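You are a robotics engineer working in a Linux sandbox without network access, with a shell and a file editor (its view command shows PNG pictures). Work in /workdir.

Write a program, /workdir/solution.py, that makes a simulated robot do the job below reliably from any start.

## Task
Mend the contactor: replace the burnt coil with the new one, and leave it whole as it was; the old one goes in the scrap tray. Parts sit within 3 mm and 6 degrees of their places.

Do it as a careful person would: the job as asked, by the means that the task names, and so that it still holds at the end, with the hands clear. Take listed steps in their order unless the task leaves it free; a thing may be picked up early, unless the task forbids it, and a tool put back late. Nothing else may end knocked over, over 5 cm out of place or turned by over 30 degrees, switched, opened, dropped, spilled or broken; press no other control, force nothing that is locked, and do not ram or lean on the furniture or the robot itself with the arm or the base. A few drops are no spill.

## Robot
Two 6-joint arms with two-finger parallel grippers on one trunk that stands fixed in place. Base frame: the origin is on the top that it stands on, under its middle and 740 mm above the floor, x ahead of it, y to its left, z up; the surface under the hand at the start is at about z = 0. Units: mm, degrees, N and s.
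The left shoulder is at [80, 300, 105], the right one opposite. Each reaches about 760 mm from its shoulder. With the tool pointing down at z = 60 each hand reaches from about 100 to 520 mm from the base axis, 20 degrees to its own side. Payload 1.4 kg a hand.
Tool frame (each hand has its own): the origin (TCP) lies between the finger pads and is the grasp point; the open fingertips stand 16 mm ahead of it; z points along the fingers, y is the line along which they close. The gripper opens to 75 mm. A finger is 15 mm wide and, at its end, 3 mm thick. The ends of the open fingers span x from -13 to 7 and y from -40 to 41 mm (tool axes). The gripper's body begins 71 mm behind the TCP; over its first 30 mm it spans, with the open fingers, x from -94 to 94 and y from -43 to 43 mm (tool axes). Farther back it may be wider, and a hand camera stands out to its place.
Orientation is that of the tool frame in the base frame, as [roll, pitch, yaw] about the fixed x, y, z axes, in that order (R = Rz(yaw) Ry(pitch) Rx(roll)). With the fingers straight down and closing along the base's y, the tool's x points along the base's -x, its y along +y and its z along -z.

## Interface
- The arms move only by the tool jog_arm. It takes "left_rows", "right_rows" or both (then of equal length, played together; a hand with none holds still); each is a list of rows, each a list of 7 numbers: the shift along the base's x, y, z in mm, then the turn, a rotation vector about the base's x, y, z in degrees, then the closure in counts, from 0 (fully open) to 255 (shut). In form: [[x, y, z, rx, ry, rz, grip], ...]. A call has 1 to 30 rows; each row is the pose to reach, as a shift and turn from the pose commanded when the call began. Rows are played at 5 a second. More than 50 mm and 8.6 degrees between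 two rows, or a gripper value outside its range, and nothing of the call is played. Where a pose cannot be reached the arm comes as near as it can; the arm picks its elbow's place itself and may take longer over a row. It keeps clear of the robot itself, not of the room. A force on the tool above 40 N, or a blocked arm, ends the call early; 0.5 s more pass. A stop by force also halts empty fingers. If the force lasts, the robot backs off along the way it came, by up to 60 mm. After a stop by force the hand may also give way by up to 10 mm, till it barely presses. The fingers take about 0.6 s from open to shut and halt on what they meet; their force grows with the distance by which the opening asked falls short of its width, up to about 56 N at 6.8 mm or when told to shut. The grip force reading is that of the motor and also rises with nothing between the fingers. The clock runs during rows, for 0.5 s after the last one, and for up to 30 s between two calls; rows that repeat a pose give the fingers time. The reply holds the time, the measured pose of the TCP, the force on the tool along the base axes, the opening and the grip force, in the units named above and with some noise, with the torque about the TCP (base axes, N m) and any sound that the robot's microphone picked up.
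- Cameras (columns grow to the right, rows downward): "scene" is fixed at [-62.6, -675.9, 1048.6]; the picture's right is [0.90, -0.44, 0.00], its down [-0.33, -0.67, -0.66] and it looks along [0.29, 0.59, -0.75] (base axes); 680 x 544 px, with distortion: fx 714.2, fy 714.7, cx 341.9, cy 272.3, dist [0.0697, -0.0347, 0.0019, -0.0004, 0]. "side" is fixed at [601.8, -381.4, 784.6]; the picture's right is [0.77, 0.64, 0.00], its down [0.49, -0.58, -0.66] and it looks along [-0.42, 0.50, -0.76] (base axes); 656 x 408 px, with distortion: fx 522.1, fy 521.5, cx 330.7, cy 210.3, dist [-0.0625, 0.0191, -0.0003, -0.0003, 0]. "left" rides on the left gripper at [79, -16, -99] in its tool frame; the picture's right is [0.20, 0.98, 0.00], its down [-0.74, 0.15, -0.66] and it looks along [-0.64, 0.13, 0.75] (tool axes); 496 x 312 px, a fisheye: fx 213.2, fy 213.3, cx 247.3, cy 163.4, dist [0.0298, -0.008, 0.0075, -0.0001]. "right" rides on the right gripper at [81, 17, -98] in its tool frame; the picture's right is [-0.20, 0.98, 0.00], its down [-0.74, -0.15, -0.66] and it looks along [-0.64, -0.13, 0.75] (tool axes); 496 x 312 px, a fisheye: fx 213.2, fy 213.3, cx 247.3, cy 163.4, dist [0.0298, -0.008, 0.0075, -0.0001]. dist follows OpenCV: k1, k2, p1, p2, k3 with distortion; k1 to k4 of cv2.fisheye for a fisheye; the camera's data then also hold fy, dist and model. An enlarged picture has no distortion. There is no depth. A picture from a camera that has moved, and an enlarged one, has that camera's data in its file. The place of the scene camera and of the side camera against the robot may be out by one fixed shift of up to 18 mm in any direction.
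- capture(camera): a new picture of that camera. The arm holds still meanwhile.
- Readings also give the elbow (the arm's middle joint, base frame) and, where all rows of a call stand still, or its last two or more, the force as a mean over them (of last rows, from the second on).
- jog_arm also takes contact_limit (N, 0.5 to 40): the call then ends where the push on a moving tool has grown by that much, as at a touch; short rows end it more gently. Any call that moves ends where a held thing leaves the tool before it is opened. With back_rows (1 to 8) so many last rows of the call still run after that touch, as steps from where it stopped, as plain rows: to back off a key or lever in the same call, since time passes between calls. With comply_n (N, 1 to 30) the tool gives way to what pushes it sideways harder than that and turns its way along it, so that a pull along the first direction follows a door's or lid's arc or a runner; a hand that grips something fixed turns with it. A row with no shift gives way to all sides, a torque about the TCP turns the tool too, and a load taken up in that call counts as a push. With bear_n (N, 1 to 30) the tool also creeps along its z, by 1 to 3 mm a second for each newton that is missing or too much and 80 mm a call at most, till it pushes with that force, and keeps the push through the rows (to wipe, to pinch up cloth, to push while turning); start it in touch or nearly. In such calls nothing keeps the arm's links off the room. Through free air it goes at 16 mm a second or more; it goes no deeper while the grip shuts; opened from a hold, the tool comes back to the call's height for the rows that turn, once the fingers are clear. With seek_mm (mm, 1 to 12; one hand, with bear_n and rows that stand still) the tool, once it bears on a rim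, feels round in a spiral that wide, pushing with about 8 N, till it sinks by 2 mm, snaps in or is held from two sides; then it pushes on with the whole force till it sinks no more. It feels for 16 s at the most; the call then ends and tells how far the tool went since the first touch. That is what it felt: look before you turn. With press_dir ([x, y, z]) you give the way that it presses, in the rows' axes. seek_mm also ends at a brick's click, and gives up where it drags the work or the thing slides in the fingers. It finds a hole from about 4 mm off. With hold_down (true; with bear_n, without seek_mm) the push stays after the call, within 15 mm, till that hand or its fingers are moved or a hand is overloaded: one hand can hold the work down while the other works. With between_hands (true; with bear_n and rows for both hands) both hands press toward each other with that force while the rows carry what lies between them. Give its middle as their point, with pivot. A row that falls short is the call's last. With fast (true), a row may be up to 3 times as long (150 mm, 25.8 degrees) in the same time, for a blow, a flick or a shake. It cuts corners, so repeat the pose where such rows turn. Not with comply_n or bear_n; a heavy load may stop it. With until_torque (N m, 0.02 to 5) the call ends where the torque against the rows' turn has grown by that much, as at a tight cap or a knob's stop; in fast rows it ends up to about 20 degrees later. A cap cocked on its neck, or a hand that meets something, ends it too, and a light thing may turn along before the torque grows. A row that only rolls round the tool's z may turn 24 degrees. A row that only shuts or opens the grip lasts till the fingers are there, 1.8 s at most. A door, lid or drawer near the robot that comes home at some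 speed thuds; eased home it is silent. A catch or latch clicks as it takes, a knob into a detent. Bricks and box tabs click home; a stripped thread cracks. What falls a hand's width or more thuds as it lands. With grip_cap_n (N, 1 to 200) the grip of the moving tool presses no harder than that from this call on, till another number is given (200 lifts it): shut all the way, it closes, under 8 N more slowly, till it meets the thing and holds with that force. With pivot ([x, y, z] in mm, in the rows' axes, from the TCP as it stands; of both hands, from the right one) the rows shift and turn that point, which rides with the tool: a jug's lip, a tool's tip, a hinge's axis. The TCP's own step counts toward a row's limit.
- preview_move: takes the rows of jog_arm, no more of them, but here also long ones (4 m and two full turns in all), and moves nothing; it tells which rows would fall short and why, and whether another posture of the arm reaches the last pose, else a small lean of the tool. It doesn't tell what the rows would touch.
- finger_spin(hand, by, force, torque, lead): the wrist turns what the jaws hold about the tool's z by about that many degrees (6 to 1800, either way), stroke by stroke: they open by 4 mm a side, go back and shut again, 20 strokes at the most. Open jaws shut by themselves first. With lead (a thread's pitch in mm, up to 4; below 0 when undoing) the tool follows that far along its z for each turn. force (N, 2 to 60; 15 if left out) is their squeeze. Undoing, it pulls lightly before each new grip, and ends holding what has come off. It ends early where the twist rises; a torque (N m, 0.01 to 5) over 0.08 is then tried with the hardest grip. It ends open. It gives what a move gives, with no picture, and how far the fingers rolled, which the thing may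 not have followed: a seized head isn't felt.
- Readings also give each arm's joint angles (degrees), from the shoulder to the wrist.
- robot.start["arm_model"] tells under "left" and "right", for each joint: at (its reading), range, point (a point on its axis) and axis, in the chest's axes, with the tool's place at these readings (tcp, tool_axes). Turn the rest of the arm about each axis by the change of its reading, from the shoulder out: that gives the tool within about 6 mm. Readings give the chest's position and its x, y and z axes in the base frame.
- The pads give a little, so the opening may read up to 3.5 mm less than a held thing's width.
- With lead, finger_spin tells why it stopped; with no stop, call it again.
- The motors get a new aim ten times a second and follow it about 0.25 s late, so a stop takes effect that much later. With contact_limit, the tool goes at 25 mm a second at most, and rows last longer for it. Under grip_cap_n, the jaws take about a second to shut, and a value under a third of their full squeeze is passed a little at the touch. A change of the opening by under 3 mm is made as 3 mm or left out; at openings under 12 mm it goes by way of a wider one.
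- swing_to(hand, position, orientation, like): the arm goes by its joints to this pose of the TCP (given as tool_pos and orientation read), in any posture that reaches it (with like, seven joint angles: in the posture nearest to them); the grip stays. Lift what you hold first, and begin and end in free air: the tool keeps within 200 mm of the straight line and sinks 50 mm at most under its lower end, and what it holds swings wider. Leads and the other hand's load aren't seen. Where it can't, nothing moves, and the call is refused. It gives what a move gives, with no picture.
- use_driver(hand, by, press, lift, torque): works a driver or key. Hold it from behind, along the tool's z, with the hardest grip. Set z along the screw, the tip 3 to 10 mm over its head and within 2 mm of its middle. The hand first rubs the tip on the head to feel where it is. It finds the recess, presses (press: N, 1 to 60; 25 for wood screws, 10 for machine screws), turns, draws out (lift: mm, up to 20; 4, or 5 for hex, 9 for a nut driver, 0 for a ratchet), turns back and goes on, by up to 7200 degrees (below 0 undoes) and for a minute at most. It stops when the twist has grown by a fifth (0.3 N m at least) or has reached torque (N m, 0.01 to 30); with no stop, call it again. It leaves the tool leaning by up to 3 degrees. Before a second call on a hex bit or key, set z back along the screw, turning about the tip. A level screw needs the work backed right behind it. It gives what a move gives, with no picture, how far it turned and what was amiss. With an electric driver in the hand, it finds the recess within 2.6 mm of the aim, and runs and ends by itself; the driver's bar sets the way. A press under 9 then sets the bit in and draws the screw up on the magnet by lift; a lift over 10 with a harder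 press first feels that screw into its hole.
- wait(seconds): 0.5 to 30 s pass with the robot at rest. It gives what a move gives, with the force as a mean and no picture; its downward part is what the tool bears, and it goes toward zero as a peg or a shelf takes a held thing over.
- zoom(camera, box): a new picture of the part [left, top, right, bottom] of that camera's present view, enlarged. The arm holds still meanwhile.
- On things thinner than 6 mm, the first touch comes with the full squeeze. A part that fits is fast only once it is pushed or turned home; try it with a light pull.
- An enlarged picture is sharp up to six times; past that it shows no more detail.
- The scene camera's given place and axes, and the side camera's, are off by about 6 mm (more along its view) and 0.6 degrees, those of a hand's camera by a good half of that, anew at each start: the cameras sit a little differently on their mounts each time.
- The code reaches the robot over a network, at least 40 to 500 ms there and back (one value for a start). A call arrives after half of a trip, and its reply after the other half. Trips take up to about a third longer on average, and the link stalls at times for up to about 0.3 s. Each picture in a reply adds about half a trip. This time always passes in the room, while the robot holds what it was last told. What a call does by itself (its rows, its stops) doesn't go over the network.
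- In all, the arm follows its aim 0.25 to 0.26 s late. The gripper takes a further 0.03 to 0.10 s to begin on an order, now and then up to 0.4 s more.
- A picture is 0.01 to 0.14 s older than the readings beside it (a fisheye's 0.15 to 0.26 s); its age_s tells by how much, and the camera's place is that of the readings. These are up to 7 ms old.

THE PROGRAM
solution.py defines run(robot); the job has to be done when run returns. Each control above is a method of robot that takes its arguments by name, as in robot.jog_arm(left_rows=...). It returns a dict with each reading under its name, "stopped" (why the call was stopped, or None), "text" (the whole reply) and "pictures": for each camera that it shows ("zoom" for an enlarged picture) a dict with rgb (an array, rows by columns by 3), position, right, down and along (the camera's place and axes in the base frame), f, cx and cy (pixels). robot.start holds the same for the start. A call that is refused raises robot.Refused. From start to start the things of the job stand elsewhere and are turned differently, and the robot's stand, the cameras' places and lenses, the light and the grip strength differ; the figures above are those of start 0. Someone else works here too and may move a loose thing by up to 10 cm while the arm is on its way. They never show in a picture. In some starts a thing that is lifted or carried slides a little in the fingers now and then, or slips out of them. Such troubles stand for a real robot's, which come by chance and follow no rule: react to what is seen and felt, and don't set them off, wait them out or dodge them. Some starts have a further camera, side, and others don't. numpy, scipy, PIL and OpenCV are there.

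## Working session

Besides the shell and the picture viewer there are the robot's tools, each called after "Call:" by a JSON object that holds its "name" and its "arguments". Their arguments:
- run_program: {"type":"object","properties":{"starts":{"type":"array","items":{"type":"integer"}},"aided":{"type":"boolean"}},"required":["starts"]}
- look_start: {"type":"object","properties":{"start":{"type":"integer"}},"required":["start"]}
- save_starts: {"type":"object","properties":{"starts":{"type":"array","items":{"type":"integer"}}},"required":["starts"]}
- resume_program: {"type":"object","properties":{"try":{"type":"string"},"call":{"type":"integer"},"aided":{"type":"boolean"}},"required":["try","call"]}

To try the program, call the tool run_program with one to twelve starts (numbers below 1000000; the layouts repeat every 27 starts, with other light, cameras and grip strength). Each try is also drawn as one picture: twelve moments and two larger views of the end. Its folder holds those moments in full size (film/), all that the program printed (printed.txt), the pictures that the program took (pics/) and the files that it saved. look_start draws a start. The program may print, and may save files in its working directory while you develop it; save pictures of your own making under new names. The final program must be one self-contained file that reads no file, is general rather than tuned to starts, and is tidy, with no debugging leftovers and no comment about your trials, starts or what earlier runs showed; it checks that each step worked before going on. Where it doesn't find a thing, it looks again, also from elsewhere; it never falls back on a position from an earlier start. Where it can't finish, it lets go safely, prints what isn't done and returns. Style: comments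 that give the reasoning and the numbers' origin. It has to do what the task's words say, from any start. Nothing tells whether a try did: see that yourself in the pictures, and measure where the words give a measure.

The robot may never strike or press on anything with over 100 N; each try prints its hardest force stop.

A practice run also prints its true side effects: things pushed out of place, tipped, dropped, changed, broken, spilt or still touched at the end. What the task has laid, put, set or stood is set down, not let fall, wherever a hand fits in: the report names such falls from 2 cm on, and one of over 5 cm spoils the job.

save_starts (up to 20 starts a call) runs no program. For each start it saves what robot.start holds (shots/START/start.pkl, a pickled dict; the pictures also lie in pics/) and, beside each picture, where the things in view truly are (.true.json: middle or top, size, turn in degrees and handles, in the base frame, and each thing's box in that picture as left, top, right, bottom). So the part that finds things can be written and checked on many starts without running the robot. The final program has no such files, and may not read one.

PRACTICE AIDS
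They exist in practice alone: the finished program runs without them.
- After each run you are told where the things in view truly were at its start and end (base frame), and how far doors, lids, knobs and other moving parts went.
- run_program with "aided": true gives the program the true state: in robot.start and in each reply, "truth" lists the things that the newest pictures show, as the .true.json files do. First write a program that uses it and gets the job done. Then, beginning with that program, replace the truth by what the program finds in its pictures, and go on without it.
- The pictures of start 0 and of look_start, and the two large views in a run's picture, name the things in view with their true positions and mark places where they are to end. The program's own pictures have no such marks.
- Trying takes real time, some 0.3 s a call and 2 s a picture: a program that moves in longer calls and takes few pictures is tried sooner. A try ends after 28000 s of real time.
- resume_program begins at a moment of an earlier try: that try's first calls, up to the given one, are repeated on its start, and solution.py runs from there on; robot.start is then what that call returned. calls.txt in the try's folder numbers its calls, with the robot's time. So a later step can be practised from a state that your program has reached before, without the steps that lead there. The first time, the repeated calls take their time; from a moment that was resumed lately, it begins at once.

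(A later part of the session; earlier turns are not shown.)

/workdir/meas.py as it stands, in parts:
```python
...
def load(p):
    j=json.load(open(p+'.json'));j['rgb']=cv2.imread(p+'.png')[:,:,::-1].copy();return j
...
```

View /workdir/v/a.png

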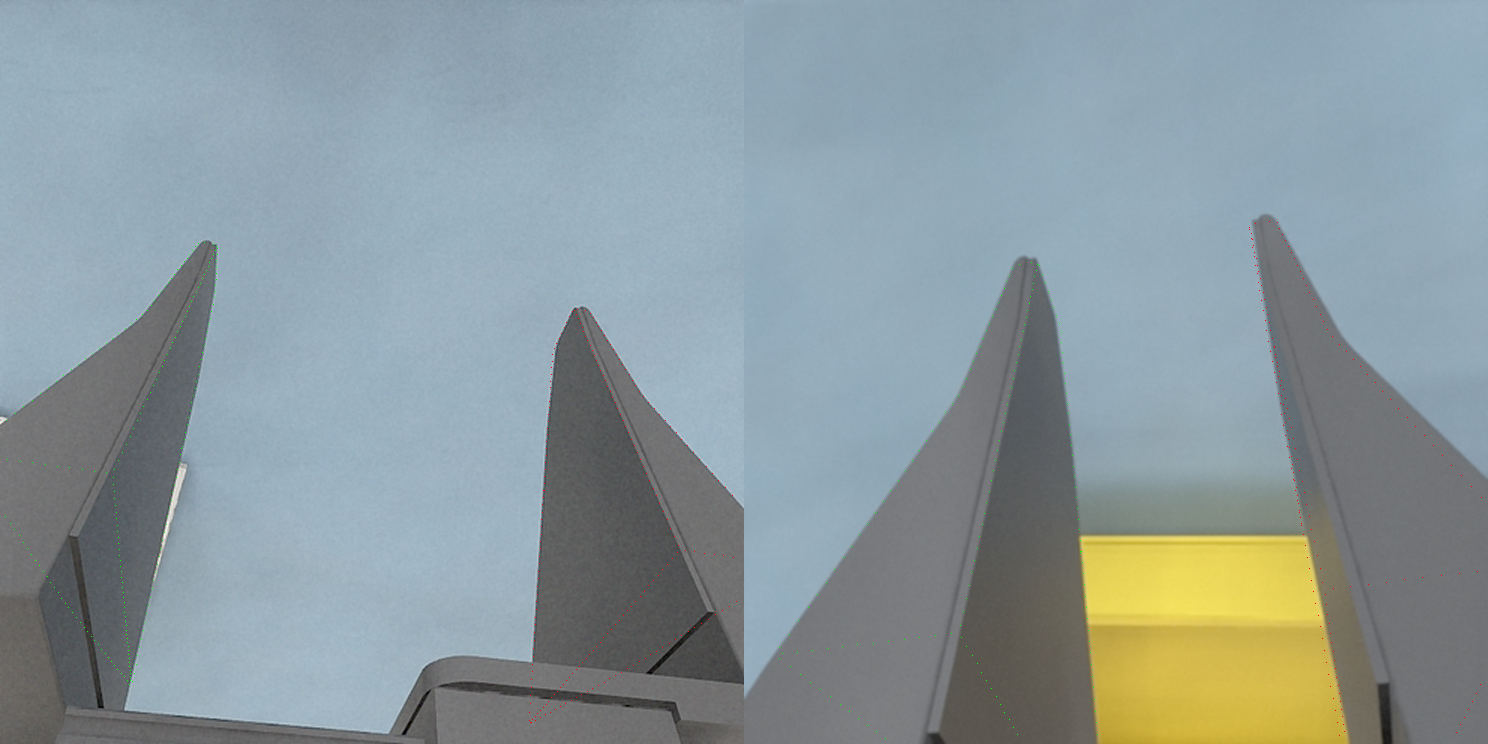

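```bash
cd /workdir; mkdir -p src; cat > src/a_geometry.py <<'E'
import numpy as np
import cv2
from scipy.spatial import ConvexHull
from scipy.spatial.transform import Rotation


# ----------------------------------------------------------------------------------------------
# Poses are 4 x 4 matrices, in mm; angles are in degrees.
# ----------------------------------------------------------------------------------------------

def pose(R=np.eye(3), p=(0, 0, 0)):
    T = np.eye(4)
    T[:3, :3], T[:3, 3] = R, p
    return T


def shift(x, y, z):
    return pose(p=(x, y, z))


def spin(x, y, z):
    """The turn by a rotation vector."""
    return pose(Rotation.from_rotvec([x, y, z], degrees=True).as_matrix())


def inv(T):
    return pose(T[:3, :3].T, -T[:3, :3].T @ T[:3, 3])


def apply(T, points):
    return np.asarray(points, float) @ T[:3, :3].T + T[:3, 3]


def twist(d):
    """The pose of a shift d[:3] and a rotation vector d[3:]."""
    return shift(*d[:3]) @ spin(*d[3:])


def untwist(T):
    return np.r_[T[:3, 3], Rotation.from_matrix(T[:3, :3]).as_rotvec(degrees=True)]


def between(A, B):
    """Shift and rotation vector, both in the outer axes, that take pose A to pose B."""
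    return np.r_[B[:3, 3] - A[:3, 3], untwist(pose(B[:3, :3] @ A[:3, :3].T))[3:]]


def moved(A, d):
    """The inverse of between()."""
    return pose(spin(*d[3:])[:3, :3] @ A[:3, :3], A[:3, 3] + d[:3])


def size(v):
    return float(np.linalg.norm(v))


def lean(T):
    """How far a pose's z stands from the vertical."""
    return float(np.degrees(np.arccos(np.clip(T[2, 2], -1, 1))))


def heading(T):
    return float(np.degrees(np.arctan2(T[1, 0] - T[0, 1], T[0, 0] + T[1, 1])))


def line(A, B, mm=8.0, degrees=4.0):
    """Poses at even steps from A (left out) to B."""
    d = between(A, B)
    n = int(max(1, np.ceil(size(d[:3]) / mm), np.ceil(size(d[3:]) / degrees)))
    k = np.arange(1, n + 1)[:, None] / n
    T = np.tile(np.eye(4), (n, 1, 1))
    T[:, :3, :3] = Rotation.from_rotvec(k * d[3:], degrees=True).as_matrix() @ A[:3, :3]
    T[:, :3, 3] = A[:3, 3] + k * d[:3]
    return T


class Solid:
    """A convex body of one colour: the hull of some points."""

    def __init__(self, points, colour, outlined=True):
        self.points, self.colour = np.array(points, float), np.array(colour, float)
        hull = ConvexHull(self.points)
        faces = hull.equations
        same = np.abs(faces[:, None] - faces[None]).max(2) < 1e-5
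        self.planes = faces[same.argmax(1) == np.arange(len(faces))]
        on = np.abs(self.points @ self.planes[:, :3].T + self.planes[:, 3]) < 1e-5
        self.edges = [(self.points[i], self.points[j]) for i in hull.vertices for j in hull.vertices
                      if outlined and i < j and (on[i] & on[j]).sum() >= 2]

    def placed(self, T):
        return Solid(apply(T, self.points), self.colour, bool(self.edges))


def both(a):
    return (-a, a)


def side(sign, a, b):
    return tuple(sorted((sign * a, sign * b)))


def block(x, y, z, colour, top=0.0, foot=0.0, outlined=True):
    """A box over these ranges, its top and foot chamfered by so much."""
    levels = {(z[0], foot), (z[0] + foot, 0), (z[1] - top, 0), (z[1], top)}
    return Solid([(a, b, h) for h, e in sorted(levels) for a in (x[0] + e, x[1] - e) for b in (y[0] + e, y[1] - e)],
                 colour, outlined)


def disc(x, y, radius, z, colour):
    a = np.radians(np.arange(12) * 30)
    return Solid([(x + radius * np.cos(t), y + radius * np.sin(t), h) for t in a for h in z], colour)


class Shape:
    """Solids that move together, with sample points along their edges."""

    def __init__(self, solids, step=1.5, keep=None):
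        self.solids = solids
        points, tangents = [np.zeros((0, 3))], [np.zeros((0, 3))]
        for a, b in (edge for solid in solids for edge in solid.edges):
            length = size(b - a)
            if length > 1.2:
                n = max(1, int(length / step))
                points.append(a + np.outer((np.arange(n) + 0.5) / n, b - a))
                tangents.append(np.tile((b - a) / length, (n, 1)))
        self.points, self.tangents = np.vstack(points), np.vstack(tangents)
        if keep is not None:
            wanted = keep(self.points)
            self.points, self.tangents = self.points[wanted], self.tangents[wanted]
        corners = np.vstack([solid.points for solid in solids])
        self.hull = corners[ConvexHull(corners).vertices]
        self.low, self.high = corners.min(0), corners.max(0)
        self.middle = (self.low + self.high) / 2

    def outline(self, T):
        """Points and tangents of the edges, for the shape at T in a camera's frame."""
        return apply(T, self.points), self.tangents @ T[:3, :3].T

    def cast(self, origin, rays):
        """Depth, colour and normal of what each ray meets first."""
        depth, colour, normal = np.full(len(rays), np.inf), np.zeros((len(rays), 3)), np.zeros((len(rays), 3))
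        for solid in self.solids:
            slope = rays @ solid.planes[:, :3].T
            slope[np.abs(slope) < 1e-12] = 1e-12
            t = -(solid.planes[:, :3] @ origin + solid.planes[:, 3]) / slope
            enter = np.where(slope < 0, t, -np.inf)
            face, enter = enter.argmax(1), enter.max(1)
            hit = (enter < np.where(slope > 0, t, np.inf).min(1)) & (enter > 0) & (enter < depth)
            depth[hit], colour[hit], normal[hit] = enter[hit], solid.colour, solid.planes[face[hit], :3]
        return depth, colour, normal


class Helix(Shape):
    """A coil of round wire about z. Its outline depends on where it is seen from."""

    def __init__(self, radius, wire, height, turns, colour):
        self.wire, self.colour = wire, np.array(colour, float)
        k = np.linspace(0, 1, int(turns * 90))
        a = 2 * np.pi * turns * k
        self.core = np.c_[radius * np.cos(a), radius * np.sin(a), wire + (height - 2 * wire) * k]
        along = np.gradient(self.core, axis=0)
        self.points, self.tangents = self.core, along / np.linalg.norm(along, axis=1)[:, None]
        a = np.radians(np.arange(16) * 22.5)
        self.hull = np.array([((radius + wire) * np.cos(t), (radius + wire) * np.sin(t), h)
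                              for t in a for h in (0, height)])
        self.low, self.high = self.hull.min(0), self.hull.max(0)
        self.middle = (self.low + self.high) / 2

    def outline(self, T):
        X, along = super().outline(T)
        out = np.cross(along, X)
        out *= self.wire / np.linalg.norm(out, axis=1)[:, None]
        return np.vstack([X + out, X - out]), np.vstack([along, along])

    def cast(self, origin, rays):
        length = np.linalg.norm(rays, axis=1)
        to = self.core - origin
        ahead = (rays / length[:, None]) @ to.T
        # The wire is taken as a string of beads, a little thinner so that it leaves its own outline free.
        hit = (to ** 2).sum(1) - ahead ** 2 < (0.93 * self.wire) ** 2
        depth = np.where(hit & (ahead > 0), ahead + self.wire, np.inf).min(1) / length
        return depth, np.tile(self.colour, (len(rays), 1)), np.zeros((len(rays), 3))


E
cat > src/b_models.py <<'E'
# ----------------------------------------------------------------------------------------------
# The things of the job. Sizes are measured from enlarged pictures of the parts (to about 0.3 mm);
# colours are how they look in even light. Each part's origin is the middle of its foot, z up, and
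# x runs as in the contactor, whose fault label lies towards -x.
# ----------------------------------------------------------------------------------------------

MAT = (105, 150, 185)
PLATE, YELLOW, BLACK, GREY, WHITE = (205, 205, 205), (225, 205, 60), (58, 58, 62), (160, 168, 178), (235, 235, 232)
IRON, RED, COPPER, BLUE, FINGER = (85, 95, 105), (215, 65, 60), (175, 85, 35), (60, 80, 220), (70, 70, 72)
STEEL = (165, 168, 170)
PRINT = 0.05  # a label is a very thin solid


def base_solids():
    """The bolted plate with the housing's lower half: rim, two guide walls, the fixed core."""
    solids = [block((-75, 60), both(65), (0, 8), PLATE, top=1.5),
              block((-70, -52), both(40), (8, 8 + PRINT), YELLOW),
              block(both(41.7), both(27.5), (8, 20), BLACK),
              block(both(6), both(10), (20, 46), IRON, top=1.5)]
    for s in (-1, 1):
        solids += [block(side(s, 39, 42), both(28), (20, 24), BLACK),
                   block(both(39), side(s, 25, 28), (20, 24), BLACK),
                   block(side(s, 32.5, 38.5), both(24.5), (20, 64), BLACK, top=2),
                   block(side(s, 24, 31), both(10), (20, 46), IRON)]
        solids += [block(side(s, 26, 32.5), side(t, 10.6, 14.6), (20, 64), BLACK, top=1.4) for t in (-1, 1)]
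    return solids


def cover_solids():
    solids = [block(both(42), both(28), (0, 70), GREY, top=0.8),
              block(both(22.5), both(28), (70, 89), WHITE, top=0.8),
              block(both(5.5), both(8), (89, 89 + PRINT), BLACK)]
    for s in (-1, 1):
        solids += [block(side(s, 42, 42 + PRINT), (y - 5, y + 5), (52, 60), BLACK) for y in (-17, 0, 17)]
        solids += [disc(s * 32.5, y, 5.75, (70, 70 + PRINT), BLACK) for y in (-17, 0, 17)]
        solids += [block(both(28), side(s, 28, 28 + PRINT), (23.5, 55.5), PLATE)]
    return solids


def carrier_solids():
    solids = [block(both(31), both(9.5), (14, 22.8), IRON),
              block(both(5.5), both(9.5), (0, 14), IRON, foot=2),
              block(both(16), both(20), (14, 46), RED, top=1.5, foot=1.5),
              block(both(3.5), both(5.8), (46, 50), BLUE)]
    for s in (-1, 1):
        solids += [block(side(s, 24, 31), both(9.5), (0, 14), IRON, foot=2)]
        solids += [block(side(s, 16, 27), (y - 4, y + 4), (31, 32.5), COPPER) for y in (-13.5, 0, 13.5)]
    return solids


def coil_solids(bobbin, winding, label, terminal):
    a = np.radians(np.arange(25) * 15)
    solids = [block(both(19), both(23), z, bobbin) for z in ((0, 3), (25, 28))]
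    solids += [Solid([(s * (12.1 + 6.5 * np.cos(t)), r * (15.2 + 6.5 * np.sin(t)), z)
                      for s in (-1, 1) for r in (-1, 1) for t in a[:7:2] for z in (3, 25)], winding)]
    solids += [block(both(6.6), both(10.6), z, 0.45 * np.array(bobbin)) for z in ((28, 28 + PRINT), (-PRINT, 0))]
    solids += [Solid([(r * np.cos(t), r * np.sin(t), z) for t in a[k:k + 2] for r in (16, 18.2) for z in (28, 31)],
                     bobbin) for k in range(24)]
    for s in (-1, 1):
        solids += [block(side(s, 18.6, 18.6 + PRINT), both(10.6), (9, 21), label),
                   block(both(4), side(s, 18.2, 22), (28, 28.3), terminal)]
    return solids


def tray_solids():
    solids = [block(both(64), both(49), (0, 3), YELLOW)]
    for s in (-1, 1):
        solids += [block(side(s, 64, 70), both(55), (0, 35), YELLOW), block(both(64), side(s, 49, 55), (0, 35), YELLOW)]
    return solids


def finger_shape(width):
    """Both fingers in the tool's frame at this opening. The pad's end runs from x = -7.5 to 4.6."""
    def section(s, z, thick):
        k, pad = (16 - z) / 51, width / 2 + 0.03 * (16 - z)
        front, back = 4.6 + 2.3 * k, -7.5 - 40.3 * k
        return [(front, s * pad, z), (back, s * pad, z), (front, s * (pad + thick), z),
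                (back / 2, s * (pad + thick / 2), z)]
    solids = [Solid(section(s, *a) + section(s, *b), FINGER) for s in (-1, 1)
              for a, b in (((16, 3.6), (-10, 6.3)), ((-10, 6.3), (-45, 18.1)))]
    solids.append(block((-94, 0), both(70), (-101, -66), FINGER, outlined=False))
    return Shape(solids, keep=lambda p: (p[:, 2] > -36) & (np.abs(p[:, 2] + 10) > 0.01))


BASE = Shape(base_solids())
COVER = Shape(cover_solids())
CARRIER = Shape(carrier_solids())
NEW_COIL = Shape(coil_solids(WHITE, COPPER, YELLOW, (200, 165, 60)))
OLD_COIL = Shape(coil_solids((115, 80, 58), (55, 52, 52), (175, 120, 55), BLACK))
SPRING = Helix(14.1, 0.9, 20, 4, STEEL)
TRAY = Shape(tray_solids(), step=3)


E
cat > src/c_vision.py <<'E'
# ----------------------------------------------------------------------------------------------
# Vision: a shape's edges are projected into a picture and drawn to the edges found there.
# ----------------------------------------------------------------------------------------------

class View:
    """A picture without distortion; T is the camera's pose, as well as it is known."""

    def __init__(self, picture):
        self.rgb, self.f = picture["rgb"], picture["f"]
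        self.centre = np.array([picture["cx"], picture["cy"]])
        axes = np.array([picture["right"], picture["down"], picture["along"]]).T
        self.T = pose(Rotation.from_matrix(axes).as_matrix(), picture["position"])
        self.smooth = cv2.GaussianBlur(self.rgb.astype(np.float32), (0, 0), 0.7)

    def pixels(self, X):
        return X[..., :2] / np.maximum(X[..., 2:], 1e-3) * self.f + self.centre

    def rays(self, uv):
        return np.c_[(uv - self.centre) / self.f, np.ones(len(uv))]

    def inside(self, uv, border=3):
        return ((uv > border) & (uv < np.array(self.rgb.shape[1::-1]) - 1 - border)).all(-1)

    def on_level(self, uv, z):
        """Where these pixels' rays cross the height z."""
        rays = self.rays(np.asarray(uv, float)) @ self.T[:3, :3].T
        return self.T[:3, 3] + rays * ((z - self.T[2, 3]) / np.minimum(rays[:, 2:], -1e-3))


def trace(scene, rays):
    """Depth, colour, normal and index of what each ray meets; scene lists (shape, pose in the camera)."""
    depth, normal = np.full(len(rays), np.inf), np.zeros((len(rays), 3))
    colour, which = np.tile(np.array(MAT, float), (len(rays), 1)), np.full(len(rays), -1)
    for k, (shape, T) in enumerate(scene):
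        corners = apply(T, shape.hull)
        near = np.arange(len(rays))
        if corners[:, 2].min() > 1:
            flat = corners[:, :2] / corners[:, 2:]
            near = np.flatnonzero(((rays[:, :2] >= flat.min(0)) & (rays[:, :2] <= flat.max(0))).all(1))
        if len(near) and corners[:, 2].max() > 1:
            d, c, n = shape.cast(inv(T)[:3, 3], rays[near] @ T[:3, :3])
            first = d < depth[near]
            i = near[first]
            depth[i], colour[i], normal[i], which[i] = d[first], c[first], n[first] @ T[:3, :3].T, k
    return depth, colour, normal, which


def hue(colour):
    """Colour without its brightness; the added 30 keeps the grain of dark pixels out of it."""
    return (colour + 10) / (colour.sum(-1, keepdims=True) + 30)


class Edges:
    """The edge points of a shape that a view should show, with the colours due on their two sides."""

    def __init__(self, view, shape, T, others=()):
        scene = [(shape, T), *others]
        X, along = shape.outline(T)
        uv = view.pixels(X)
        tangent = view.pixels(X + 0.01 * along) - uv
        length = np.linalg.norm(tangent, axis=1)
        # An edge that points at the camera has no direction in the picture.
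        i = np.flatnonzero((X[:, 2] > 20) & view.inside(uv) & (length > 0.002 * view.f / np.abs(X[:, 2])))
        i = i[trace(scene, view.rays(uv[i]))[0] > X[i, 2] - 0.35]
        normal = np.c_[-tangent[i, 1], tangent[i, 0]] / length[i, None]
        a, b = (trace(scene, view.rays(uv[i] + s * 0.8 * normal)) for s in (-1, 1))
        # It shows only where colour, facing or depth differ across it.
        real = ((np.abs(a[1] - b[1]).max(1) > 1) | (np.linalg.norm(a[2] - b[2], axis=1) > 0.9)
                | (np.abs(np.minimum(a[0], 1e4) - np.minimum(b[0], 1e4)) > 5))
        self.view, self.X, self.uv, self.normal = view, X[i][real], uv[i][real], normal[real]
        before, after = a[1][real], b[1][real]
        # Shading changes brightness up to about twofold, so only a larger step has a sure sign.
        ratio = np.log(after.sum(1) / before.sum(1))
        self.brighter = np.sign(ratio) * (np.abs(ratio) > 0.75)
        step = hue(after) - hue(before)
        self.tint = step * (np.linalg.norm(step, axis=1) > 0.07)[:, None]
        self.sure = (self.brighter != 0) | self.tint.any(1)

    def __len__(self):
        return len(self.X)

    def candidates(self, reach, count):
        """Offsets (pixels, along the normal) and weights of the best edges within reach of each point."""
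        s = np.arange(-reach - 2, reach + 3.0)
        tangent = np.c_[self.normal[:, 1], -self.normal[:, 0]]
        strip = 0
        for k in (-1.5, 0, 1.5):
            at = (self.uv[:, None] + s[:, None] * self.normal[:, None] + k * tangent[:, None]).astype(np.float32)
            strip = strip + cv2.remap(self.view.smooth, at[..., 0], at[..., 1], cv2.INTER_LINEAR,
                                      borderMode=cv2.BORDER_REPLICATE) / 3
        slope = (strip[:, 2:] - strip[:, :-2]) / 2
        right = slope.sum(2) * self.brighter[:, None] >= 0
        right &= np.einsum("nsk,nk->ns", hue(strip[:, 2:]) - hue(strip[:, :-2]), self.tint) >= 0
        r = np.linalg.norm(slope, axis=2)
        a, b, c = r[:, :-2], r[:, 1:-1], r[:, 2:]
        # 2.5 grey levels a pixel is above the grain; from 6 on, more contrast adds little weight.
        strength = np.where((b >= a) & (b > c) & (b > 2.5) & right[:, 1:-1], b, 0)
        pick = np.arange(len(r))[:, None], np.argsort(-strength, axis=1)[:, :count]
        strength = strength[pick]
        fine = 0.5 * (a - c)[pick] / np.minimum((a - 2 * b + c)[pick], -1e-6) * (strength > 0)
        return pick[1] - reach + fine, strength / (strength + 6)

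    def jacobian(self, T):
        """Pixels along each normal for a small twist of the frame T."""
        X, n = self.X, self.normal
        g = self.view.f * np.c_[n / X[:, 2:], -(n * X[:, :2]).sum(1) / X[:, 2] ** 2]
        return np.c_[g @ T[:3, :3], np.radians(np.cross(X - T[:3, 3], g)) @ T[:3, :3]]


class Fit:
    """The pose T of a shape in a camera's frame, from a guess and the spread of its error.

    The spread is six standard deviations (or a 6 x 6 root of the covariance) for the shift and turn
    of the frame `about`, which is given in the shape's own frame. quality is the share of the edges
    that were found where the result puts them.
    """

    def __init__(self, view, shape, guess, spread, others=(), about=np.eye(4), wide=1):
        root = np.diag(spread) if np.ndim(spread) == 1 else np.asarray(spread)
        frame0 = frame = guess @ about
        self.T, self.quality, self.count, self.information = guess, 0.0, 0, np.zeros((6, 6))
        for reach in [None] * wide + [8, 4]:
            edges = Edges(view, shape, frame @ inv(about), others)
            if len(edges) < 12:
                self.quality = 0.0
                return
            plain = edges.jacobian(frame)
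            self.J, self.prior = plain @ root, np.linalg.solve(root, untwist(inv(frame0) @ frame))
            # Neighbouring points share their errors, so they count as 120 independent ones at most.
            self.share = min(1, 120 / len(edges))
            if reach is None:
                u = self.search(edges)
            else:
                self.offsets, self.weights = edges.candidates(reach, 3)
                u, _, weight, found = self.refine(np.zeros(6), reach / 3, 0.9)
                judged = edges.sure if edges.sure.sum() >= 30 else np.ones(len(edges), bool)
                self.quality, self.count = float((found[judged] > 0.15).mean()), len(edges)
                self.information = plain.T @ (plain * weight[:, None])
            frame = frame @ twist(root @ u)
            self.T = frame @ inv(about)

    def refine(self, u, first, last):
        """Least squares with soft matches, whose width in pixels shrinks from first to last."""
        for width in np.geomspace(first, last, 8):
            match = self.weights * np.exp(-0.5 * ((self.offsets - (self.J @ u)[:, None]) / width) ** 2)
            total = match.sum(1)
            weight = total / (total + 0.1) * self.share / width ** 2
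            aim = (match * self.offsets).sum(1) / (total + 1e-9)
            u = np.linalg.solve(self.J.T @ (self.J * weight[:, None]) + np.eye(6),
                                self.J.T @ (weight * aim) - self.prior)
        found = match.max(1)
        return u, found.sum() * self.share - 0.5 * ((u + self.prior) ** 2).sum(), weight, found

    def search(self, edges):
        """Scores many poses within the spread and refines the best, so that a near edge cannot trap the fit."""
        reach = int(np.clip(2.5 * np.linalg.norm(self.J, axis=1).max(), 6, 60))
        self.offsets, self.weights = edges.candidates(reach, 8)
        random = np.random.default_rng(0)
        trials = 1.2 * random.normal(size=(3000, 6))
        trials[0] = 0
        width, some = max(1.5, reach / 10), random.permutation(len(edges))[:300]
        grid = np.arange(-reach - 1, reach + 2)
        table = (self.weights[some, :, None] * np.exp(-0.5 * ((grid - self.offsets[some, :, None]) / width) ** 2)).max(1)
        table[:, [0, -1]] = 0
        at = np.clip(np.rint(trials @ self.J[some].T).astype(int) + reach + 1, 0, len(grid) - 1)
        best = np.argsort(-table[np.arange(len(some)), at].sum(1))[:20]
        return max((self.refine(trials[k], width, 1.2) for k in best), key=lambda r: r[1])[0]


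E
cat > src/d_kinematics.py <<'E'
# ----------------------------------------------------------------------------------------------
# An arm: a turntable, three parallel joints and a two-joint wrist, so it can be solved in closed form.
# ----------------------------------------------------------------------------------------------

def signed_angle(a, b, axis):
    """The turn about the axis that takes a towards b (radians); any of them may be an array of vectors."""
    along = (a * axis).sum(-1) * (b * axis).sum(-1)
    return np.arctan2((np.cross(a, b) * axis).sum(-1), (a * b).sum(-1) - along)


def rotations(axis, angle):
    return Rotation.from_rotvec(axis * angle[:, None]).as_matrix()


class Kinematics:
    def __init__(self, start, name):
        model, chest = start["arm_model"][name], np.array(start["chest position"])
        real = np.linalg.norm(model["axis"], axis=1) > 0.5  # one of the seven listed joints is a blank
        self.at, self.limits = np.array(model["at"])[real], np.array(model["range"])[real]
        self.points, axes = np.array(model["point"])[real] + chest, np.array(model["axis"])[real]
        self.axes = axes / np.linalg.norm(axes, axis=1)[:, None]
        self.tool = pose(Rotation.from_matrix(np.array(model["tool_axes"]).T).as_matrix(), model["tcp"] + chest)
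        # The last two axes meet in the wrist's middle, which lies in the arm's upright plane.
        self.wrist = self.points[5] + self.axes[5] * (self.axes[5] @ (self.points[4] - self.points[5]))
        self.points[4] = self.wrist
        self.normal = self.axes[1]
        self.outward = np.cross(self.normal, (0, 0, 1))

    def forward(self, q):
        T = np.eye(4)
        for point, axis, angle in zip(self.points, self.axes, q - self.at):
            T = T @ shift(*point) @ spin(*(axis * angle)) @ shift(*-point)
        return T @ self.tool

    def solve(self, tools):
        """Joint angles for an array of tool poses (nan where too far), and where that puts the joints."""
        up, foot = np.array([0.0, 0, 1]), self.points[0]
        R = tools[:, :3, :3] @ self.tool[:3, :3].T
        wrist = tools[:, :3, 3] + R @ (self.wrist - self.tool[:3, 3])
        swing = signed_angle(self.wrist - foot, wrist - foot, up)
        back = rotations(up, -swing)
        R, level = back @ R, np.einsum("nij,nj->ni", back, wrist - foot) + foot
        roll_axis = R @ self.axes[5]
        tip = signed_angle(self.axes[5], roll_axis, self.normal)
        tipped = rotations(self.normal, tip)
        yaw_axis = tipped @ self.axes[4]
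        yaw = signed_angle(tipped @ self.axes[5], roll_axis, yaw_axis)
        roll = signed_angle(rotations(yaw_axis, yaw) @ tipped @ self.axes[4], R @ self.axes[4], roll_axis)

        def flat(v):
            """In the arm's plane, as a complex number whose angle grows with the parallel joints."""
            return v @ self.outward - 1j * v[..., 2]
        upper, fore = flat(self.points[2] - self.points[1]), flat(self.points[3] - self.points[2])
        knuckle = level - tipped @ (self.wrist - self.points[3])
        reach = flat(knuckle - self.points[1])
        with np.errstate(invalid="ignore"):
            bend = np.arccos((abs(reach) ** 2 - abs(upper) ** 2 - abs(fore) ** 2) / (2 * abs(upper) * abs(fore)))
            elbow = bend - np.angle(fore / upper)
            shoulder = np.angle(reach / (upper + fore * np.exp(1j * elbow)))
        q = self.at + np.degrees(np.c_[swing * self.axes[0, 2], shoulder, elbow, tip - shoulder - elbow, yaw, roll])
        knuckle = np.einsum("nji,nj->ni", back, knuckle - foot) + foot
        return q, wrist, knuckle

    def joints(self, tool):
        """Joint angles for one pose. Two more rounds take out what the model's rounded figures leave."""
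        aim = tool
        for _ in range(3):
            q = self.solve(aim[None])[0][0]
            if np.isnan(q).any():
                break
            aim = moved(aim, between(self.forward(q), tool))
        return q


E
cat > t8.py <<'E'
import pickle,glob
exec(''.join(open(f).read() for f in sorted(glob.glob('src/[a-d]_*.py'))))
np.set_printoptions(precision=2,suppress=True,linewidth=200)
s=pickle.load(open('shots/4/start.pkl','rb'))
for h in('left','right'):
    K=Kinematics(s,h);print(K.limits.ravel())
    for q in([43,12.4,69.3,86.9,103.6,41.5],[-20,40,60,20,60,-100]):
        T=K.forward(np.array(q));print(K.solve(T[None])[0],K.joints(T),T[:3,3])
for i in range(20):
    s=pickle.load(open(f'shots/{i}/start.pkl','rb'));print(s['arm_model']['left']['range'][4],end='')
E
python3 t8.py
```

```text
[-148.  173.  -88.  118.    2.  175.  -88.   88.    2.  178. -118.  118.]
[[ 43.   12.4  69.3  86.9 103.6  41.5]] [ 43.   12.4  69.3  86.9 103.6  41.5] [305.69  85.43 213.44]
[[ -20.   40.   60.   20.   60. -100.]] [ -20.   40.   60.   20.   60. -100.] [689.05 480.24 210.74]
[-148.  173.  -88.  118.    2.  175.  -88.   88.    2.  178. -118.  118.]
[[ 43.   12.4  69.3  86.9 103.6  41.5]] [ 43.   12.4  69.3  86.9 103.6  41.5] [305.7  -85.56 213.52]
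[[ -20.   40.   60.   20.   60. -100.]] [ -20.   40.   60.   20.   60. -100.] [ 688.9  -480.43  210.7 ]
[-88.0, 88.0][-88.0, 88.0][-88.0, 88.0][-88.0, 88.0][-88.0, 88.0][-88.0, 88.0][-88.0, 88.0][-88.0, 88.0][-88.0, 88.0][-88.0, 88.0][-88.0, 88.0][-88.0, 88.0][-88.0, 88.0][-88.0, 88.0][-88.0, 88.0][-88.0, 88.0][-88.0, 88.0][-88.0, 88.0][-88.0, 88.0][-88.0, 88.0]
```

```bash
cd /workdir && ls && ls runs && wc -l src/*.py && cat src/a_geometry.py
```

```text
__pycache__
ba.py
dev0.py
dims.json
kin.py
meas.py
models.py
mont.py
mount.pkl
pics
runs
shots
solution.py
src
start0
t1.py
t2.py
t3.py
t4.py
t5.py
t6.py
t7.py
t8.py
v
vis.py
002_start0
003_start0
004_start0
005_start0
006_start0
007_start0
007_start1
007_start2
007_start3
007_start4
007_start5
007_start6
007_start7
  184 src/a_geometry.py
   93 src/b_models.py
  169 src/c_vision.py
   74 src/d_kinematics.py
  520 total
import numpy as np
import cv2
from scipy.spatial import ConvexHull
from scipy.spatial.transform import Rotation


# ----------------------------------------------------------------------------------------------
# Poses are 4 x 4 matrices, in mm; angles are in degrees.
# ----------------------------------------------------------------------------------------------

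def pose(R=np.eye(3), p=(0, 0, 0)):
    T = np.eye(4)
    T[:3, :3], T[:3, 3] = R, p
    return T


def shift(x, y, z):
    return pose(p=(x, y, z))


def spin(x, y, z):
    """The turn by a rotation vector."""
    return pose(Rotation.from_rotvec([x, y, z], degrees=True).as_matrix())


def inv(T):
    return pose(T[:3, :3].T, -T[:3, :3].T @ T[:3, 3])


def apply(T, points):
    return np.asarray(points, float) @ T[:3, :3].T + T[:3, 3]


def twist(d):
    """The pose of a shift d[:3] and a rotation vector d[3:]."""
    return shift(*d[:3]) @ spin(*d[3:])


def untwist(T):
    return np.r_[T[:3, 3], Rotation.from_matrix(T[:3, :3]).as_rotvec(degrees=True)]


def between(A, B):
    """Shift and rotation vector, both in the outer axes, that take pose A to pose B."""
    return np.r_[B[:3, 3] - A[:3, 3], untwist(pose(B[:3, :3] @ A[:3, :3].T))[3:]]


def moved(A, d):
    """The inverse of between()."""
    return pose(spin(*d[3:])[:3, :3] @ A[:3, :3], A[:3, 3] + d[:3])


def size(v):
    return float(np.linalg.norm(v))


def lean(T):
    """How far a pose's z stands from the vertical."""
    return float(np.degrees(np.arccos(np.clip(T[2, 2], -1, 1))))


def heading(T):
    return float(np.degrees(np.arctan2(T[1, 0] - T[0, 1], T[0, 0] + T[1, 1])))


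def line(A, B, mm=8.0, degrees=4.0):
    """Poses at even steps from A (left out) to B."""
    d = between(A, B)
    n = int(max(1, np.ceil(size(d[:3]) / mm), np.ceil(size(d[3:]) / degrees)))
    k = np.arange(1, n + 1)[:, None] / n
    T = np.tile(np.eye(4), (n, 1, 1))
    T[:, :3, :3] = Rotation.from_rotvec(k * d[3:], degrees=True).as_matrix() @ A[:3, :3]
    T[:, :3, 3] = A[:3, 3] + k * d[:3]
    return T


class Solid:
    """A convex body of one colour: the hull of some points."""

    def __init__(self, points, colour, outlined=True):
        self.points, self.colour = np.array(points, float), np.array(colour, float)
        hull = ConvexHull(self.points)
        faces = hull.equations
        same = np.abs(faces[:, None] - faces[None]).max(2) < 1e-5
        self.planes = faces[same.argmax(1) == np.arange(len(faces))]
        on = np.abs(self.points @ self.planes[:, :3].T + self.planes[:, 3]) < 1e-5
        self.edges = [(self.points[i], self.points[j]) for i in hull.vertices for j in hull.vertices
                      if outlined and i < j and (on[i] & on[j]).sum() >= 2]

    def placed(self, T):
        return Solid(apply(T, self.points), self.colour, bool(self.edges))


def both(a):
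    return (-a, a)


def side(sign, a, b):
    return tuple(sorted((sign * a, sign * b)))


def block(x, y, z, colour, top=0.0, foot=0.0, outlined=True):
    """A box over these ranges, its top and foot chamfered by so much."""
    levels = {(z[0], foot), (z[0] + foot, 0), (z[1] - top, 0), (z[1], top)}
    return Solid([(a, b, h) for h, e in sorted(levels) for a in (x[0] + e, x[1] - e) for b in (y[0] + e, y[1] - e)],
                 colour, outlined)


def disc(x, y, radius, z, colour):
    a = np.radians(np.arange(12) * 30)
    return Solid([(x + radius * np.cos(t), y + radius * np.sin(t), h) for t in a for h in z], colour)


class Shape:
    """Solids that move together, with sample points along their edges."""

    def __init__(self, solids, step=1.5, keep=None):
        self.solids = solids
        points, tangents = [np.zeros((0, 3))], [np.zeros((0, 3))]
        for a, b in (edge for solid in solids for edge in solid.edges):
            length = size(b - a)
            if length > 1.2:
                n = max(1, int(length / step))
                points.append(a + np.outer((np.arange(n) + 0.5) / n, b - a))
                tangents.append(np.tile((b - a) / length, (n, 1)))
        self.points, self.tangents = np.vstack(points), np.vstack(tangents)
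        if keep is not None:
            wanted = keep(self.points)
            self.points, self.tangents = self.points[wanted], self.tangents[wanted]
        corners = np.vstack([solid.points for solid in solids])
        self.hull = corners[ConvexHull(corners).vertices]
        self.low, self.high = corners.min(0), corners.max(0)
        self.middle = (self.low + self.high) / 2

    def outline(self, T):
        """Points and tangents of the edges, for the shape at T in a camera's frame."""
        return apply(T, self.points), self.tangents @ T[:3, :3].T

    def cast(self, origin, rays):
        """Depth, colour and normal of what each ray meets first."""
        depth, colour, normal = np.full(len(rays), np.inf), np.zeros((len(rays), 3)), np.zeros((len(rays), 3))
        for solid in self.solids:
            slope = rays @ solid.planes[:, :3].T
            slope[np.abs(slope) < 1e-12] = 1e-12
            t = -(solid.planes[:, :3] @ origin + solid.planes[:, 3]) / slope
            enter = np.where(slope < 0, t, -np.inf)
            face, enter = enter.argmax(1), enter.max(1)
            hit = (enter < np.where(slope > 0, t, np.inf).min(1)) & (enter > 0) & (enter < depth)
            depth[hit], colour[hit], normal[hit] = enter[hit], solid.colour, solid.planes[face[hit], :3]
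        return depth, colour, normal


class Helix(Shape):
    """A coil of round wire about z. Its outline depends on where it is seen from."""

    def __init__(self, radius, wire, height, turns, colour):
        self.wire, self.colour = wire, np.array(colour, float)
        k = np.linspace(0, 1, int(turns * 90))
        a = 2 * np.pi * turns * k
        self.core = np.c_[radius * np.cos(a), radius * np.sin(a), wire + (height - 2 * wire) * k]
        along = np.gradient(self.core, axis=0)
        self.points, self.tangents = self.core, along / np.linalg.norm(along, axis=1)[:, None]
        a = np.radians(np.arange(16) * 22.5)
        self.hull = np.array([((radius + wire) * np.cos(t), (radius + wire) * np.sin(t), h)
                              for t in a for h in (0, height)])
        self.low, self.high = self.hull.min(0), self.hull.max(0)
        self.middle = (self.low + self.high) / 2

    def outline(self, T):
        X, along = super().outline(T)
        out = np.cross(along, X)
        out *= self.wire / np.linalg.norm(out, axis=1)[:, None]
        return np.vstack([X + out, X - out]), np.vstack([along, along])

    def cast(self, origin, rays):
        length = np.linalg.norm(rays, axis=1)
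        to = self.core - origin
        ahead = (rays / length[:, None]) @ to.T
        # The wire is taken as a string of beads, a little thinner so that it leaves its own outline free.
        hit = (to ** 2).sum(1) - ahead ** 2 < (0.93 * self.wire) ** 2
        depth = np.where(hit & (ahead > 0), ahead + self.wire, np.inf).min(1) / length
        return depth, np.tile(self.colour, (len(rays), 1)), np.zeros((len(rays), 3))
```

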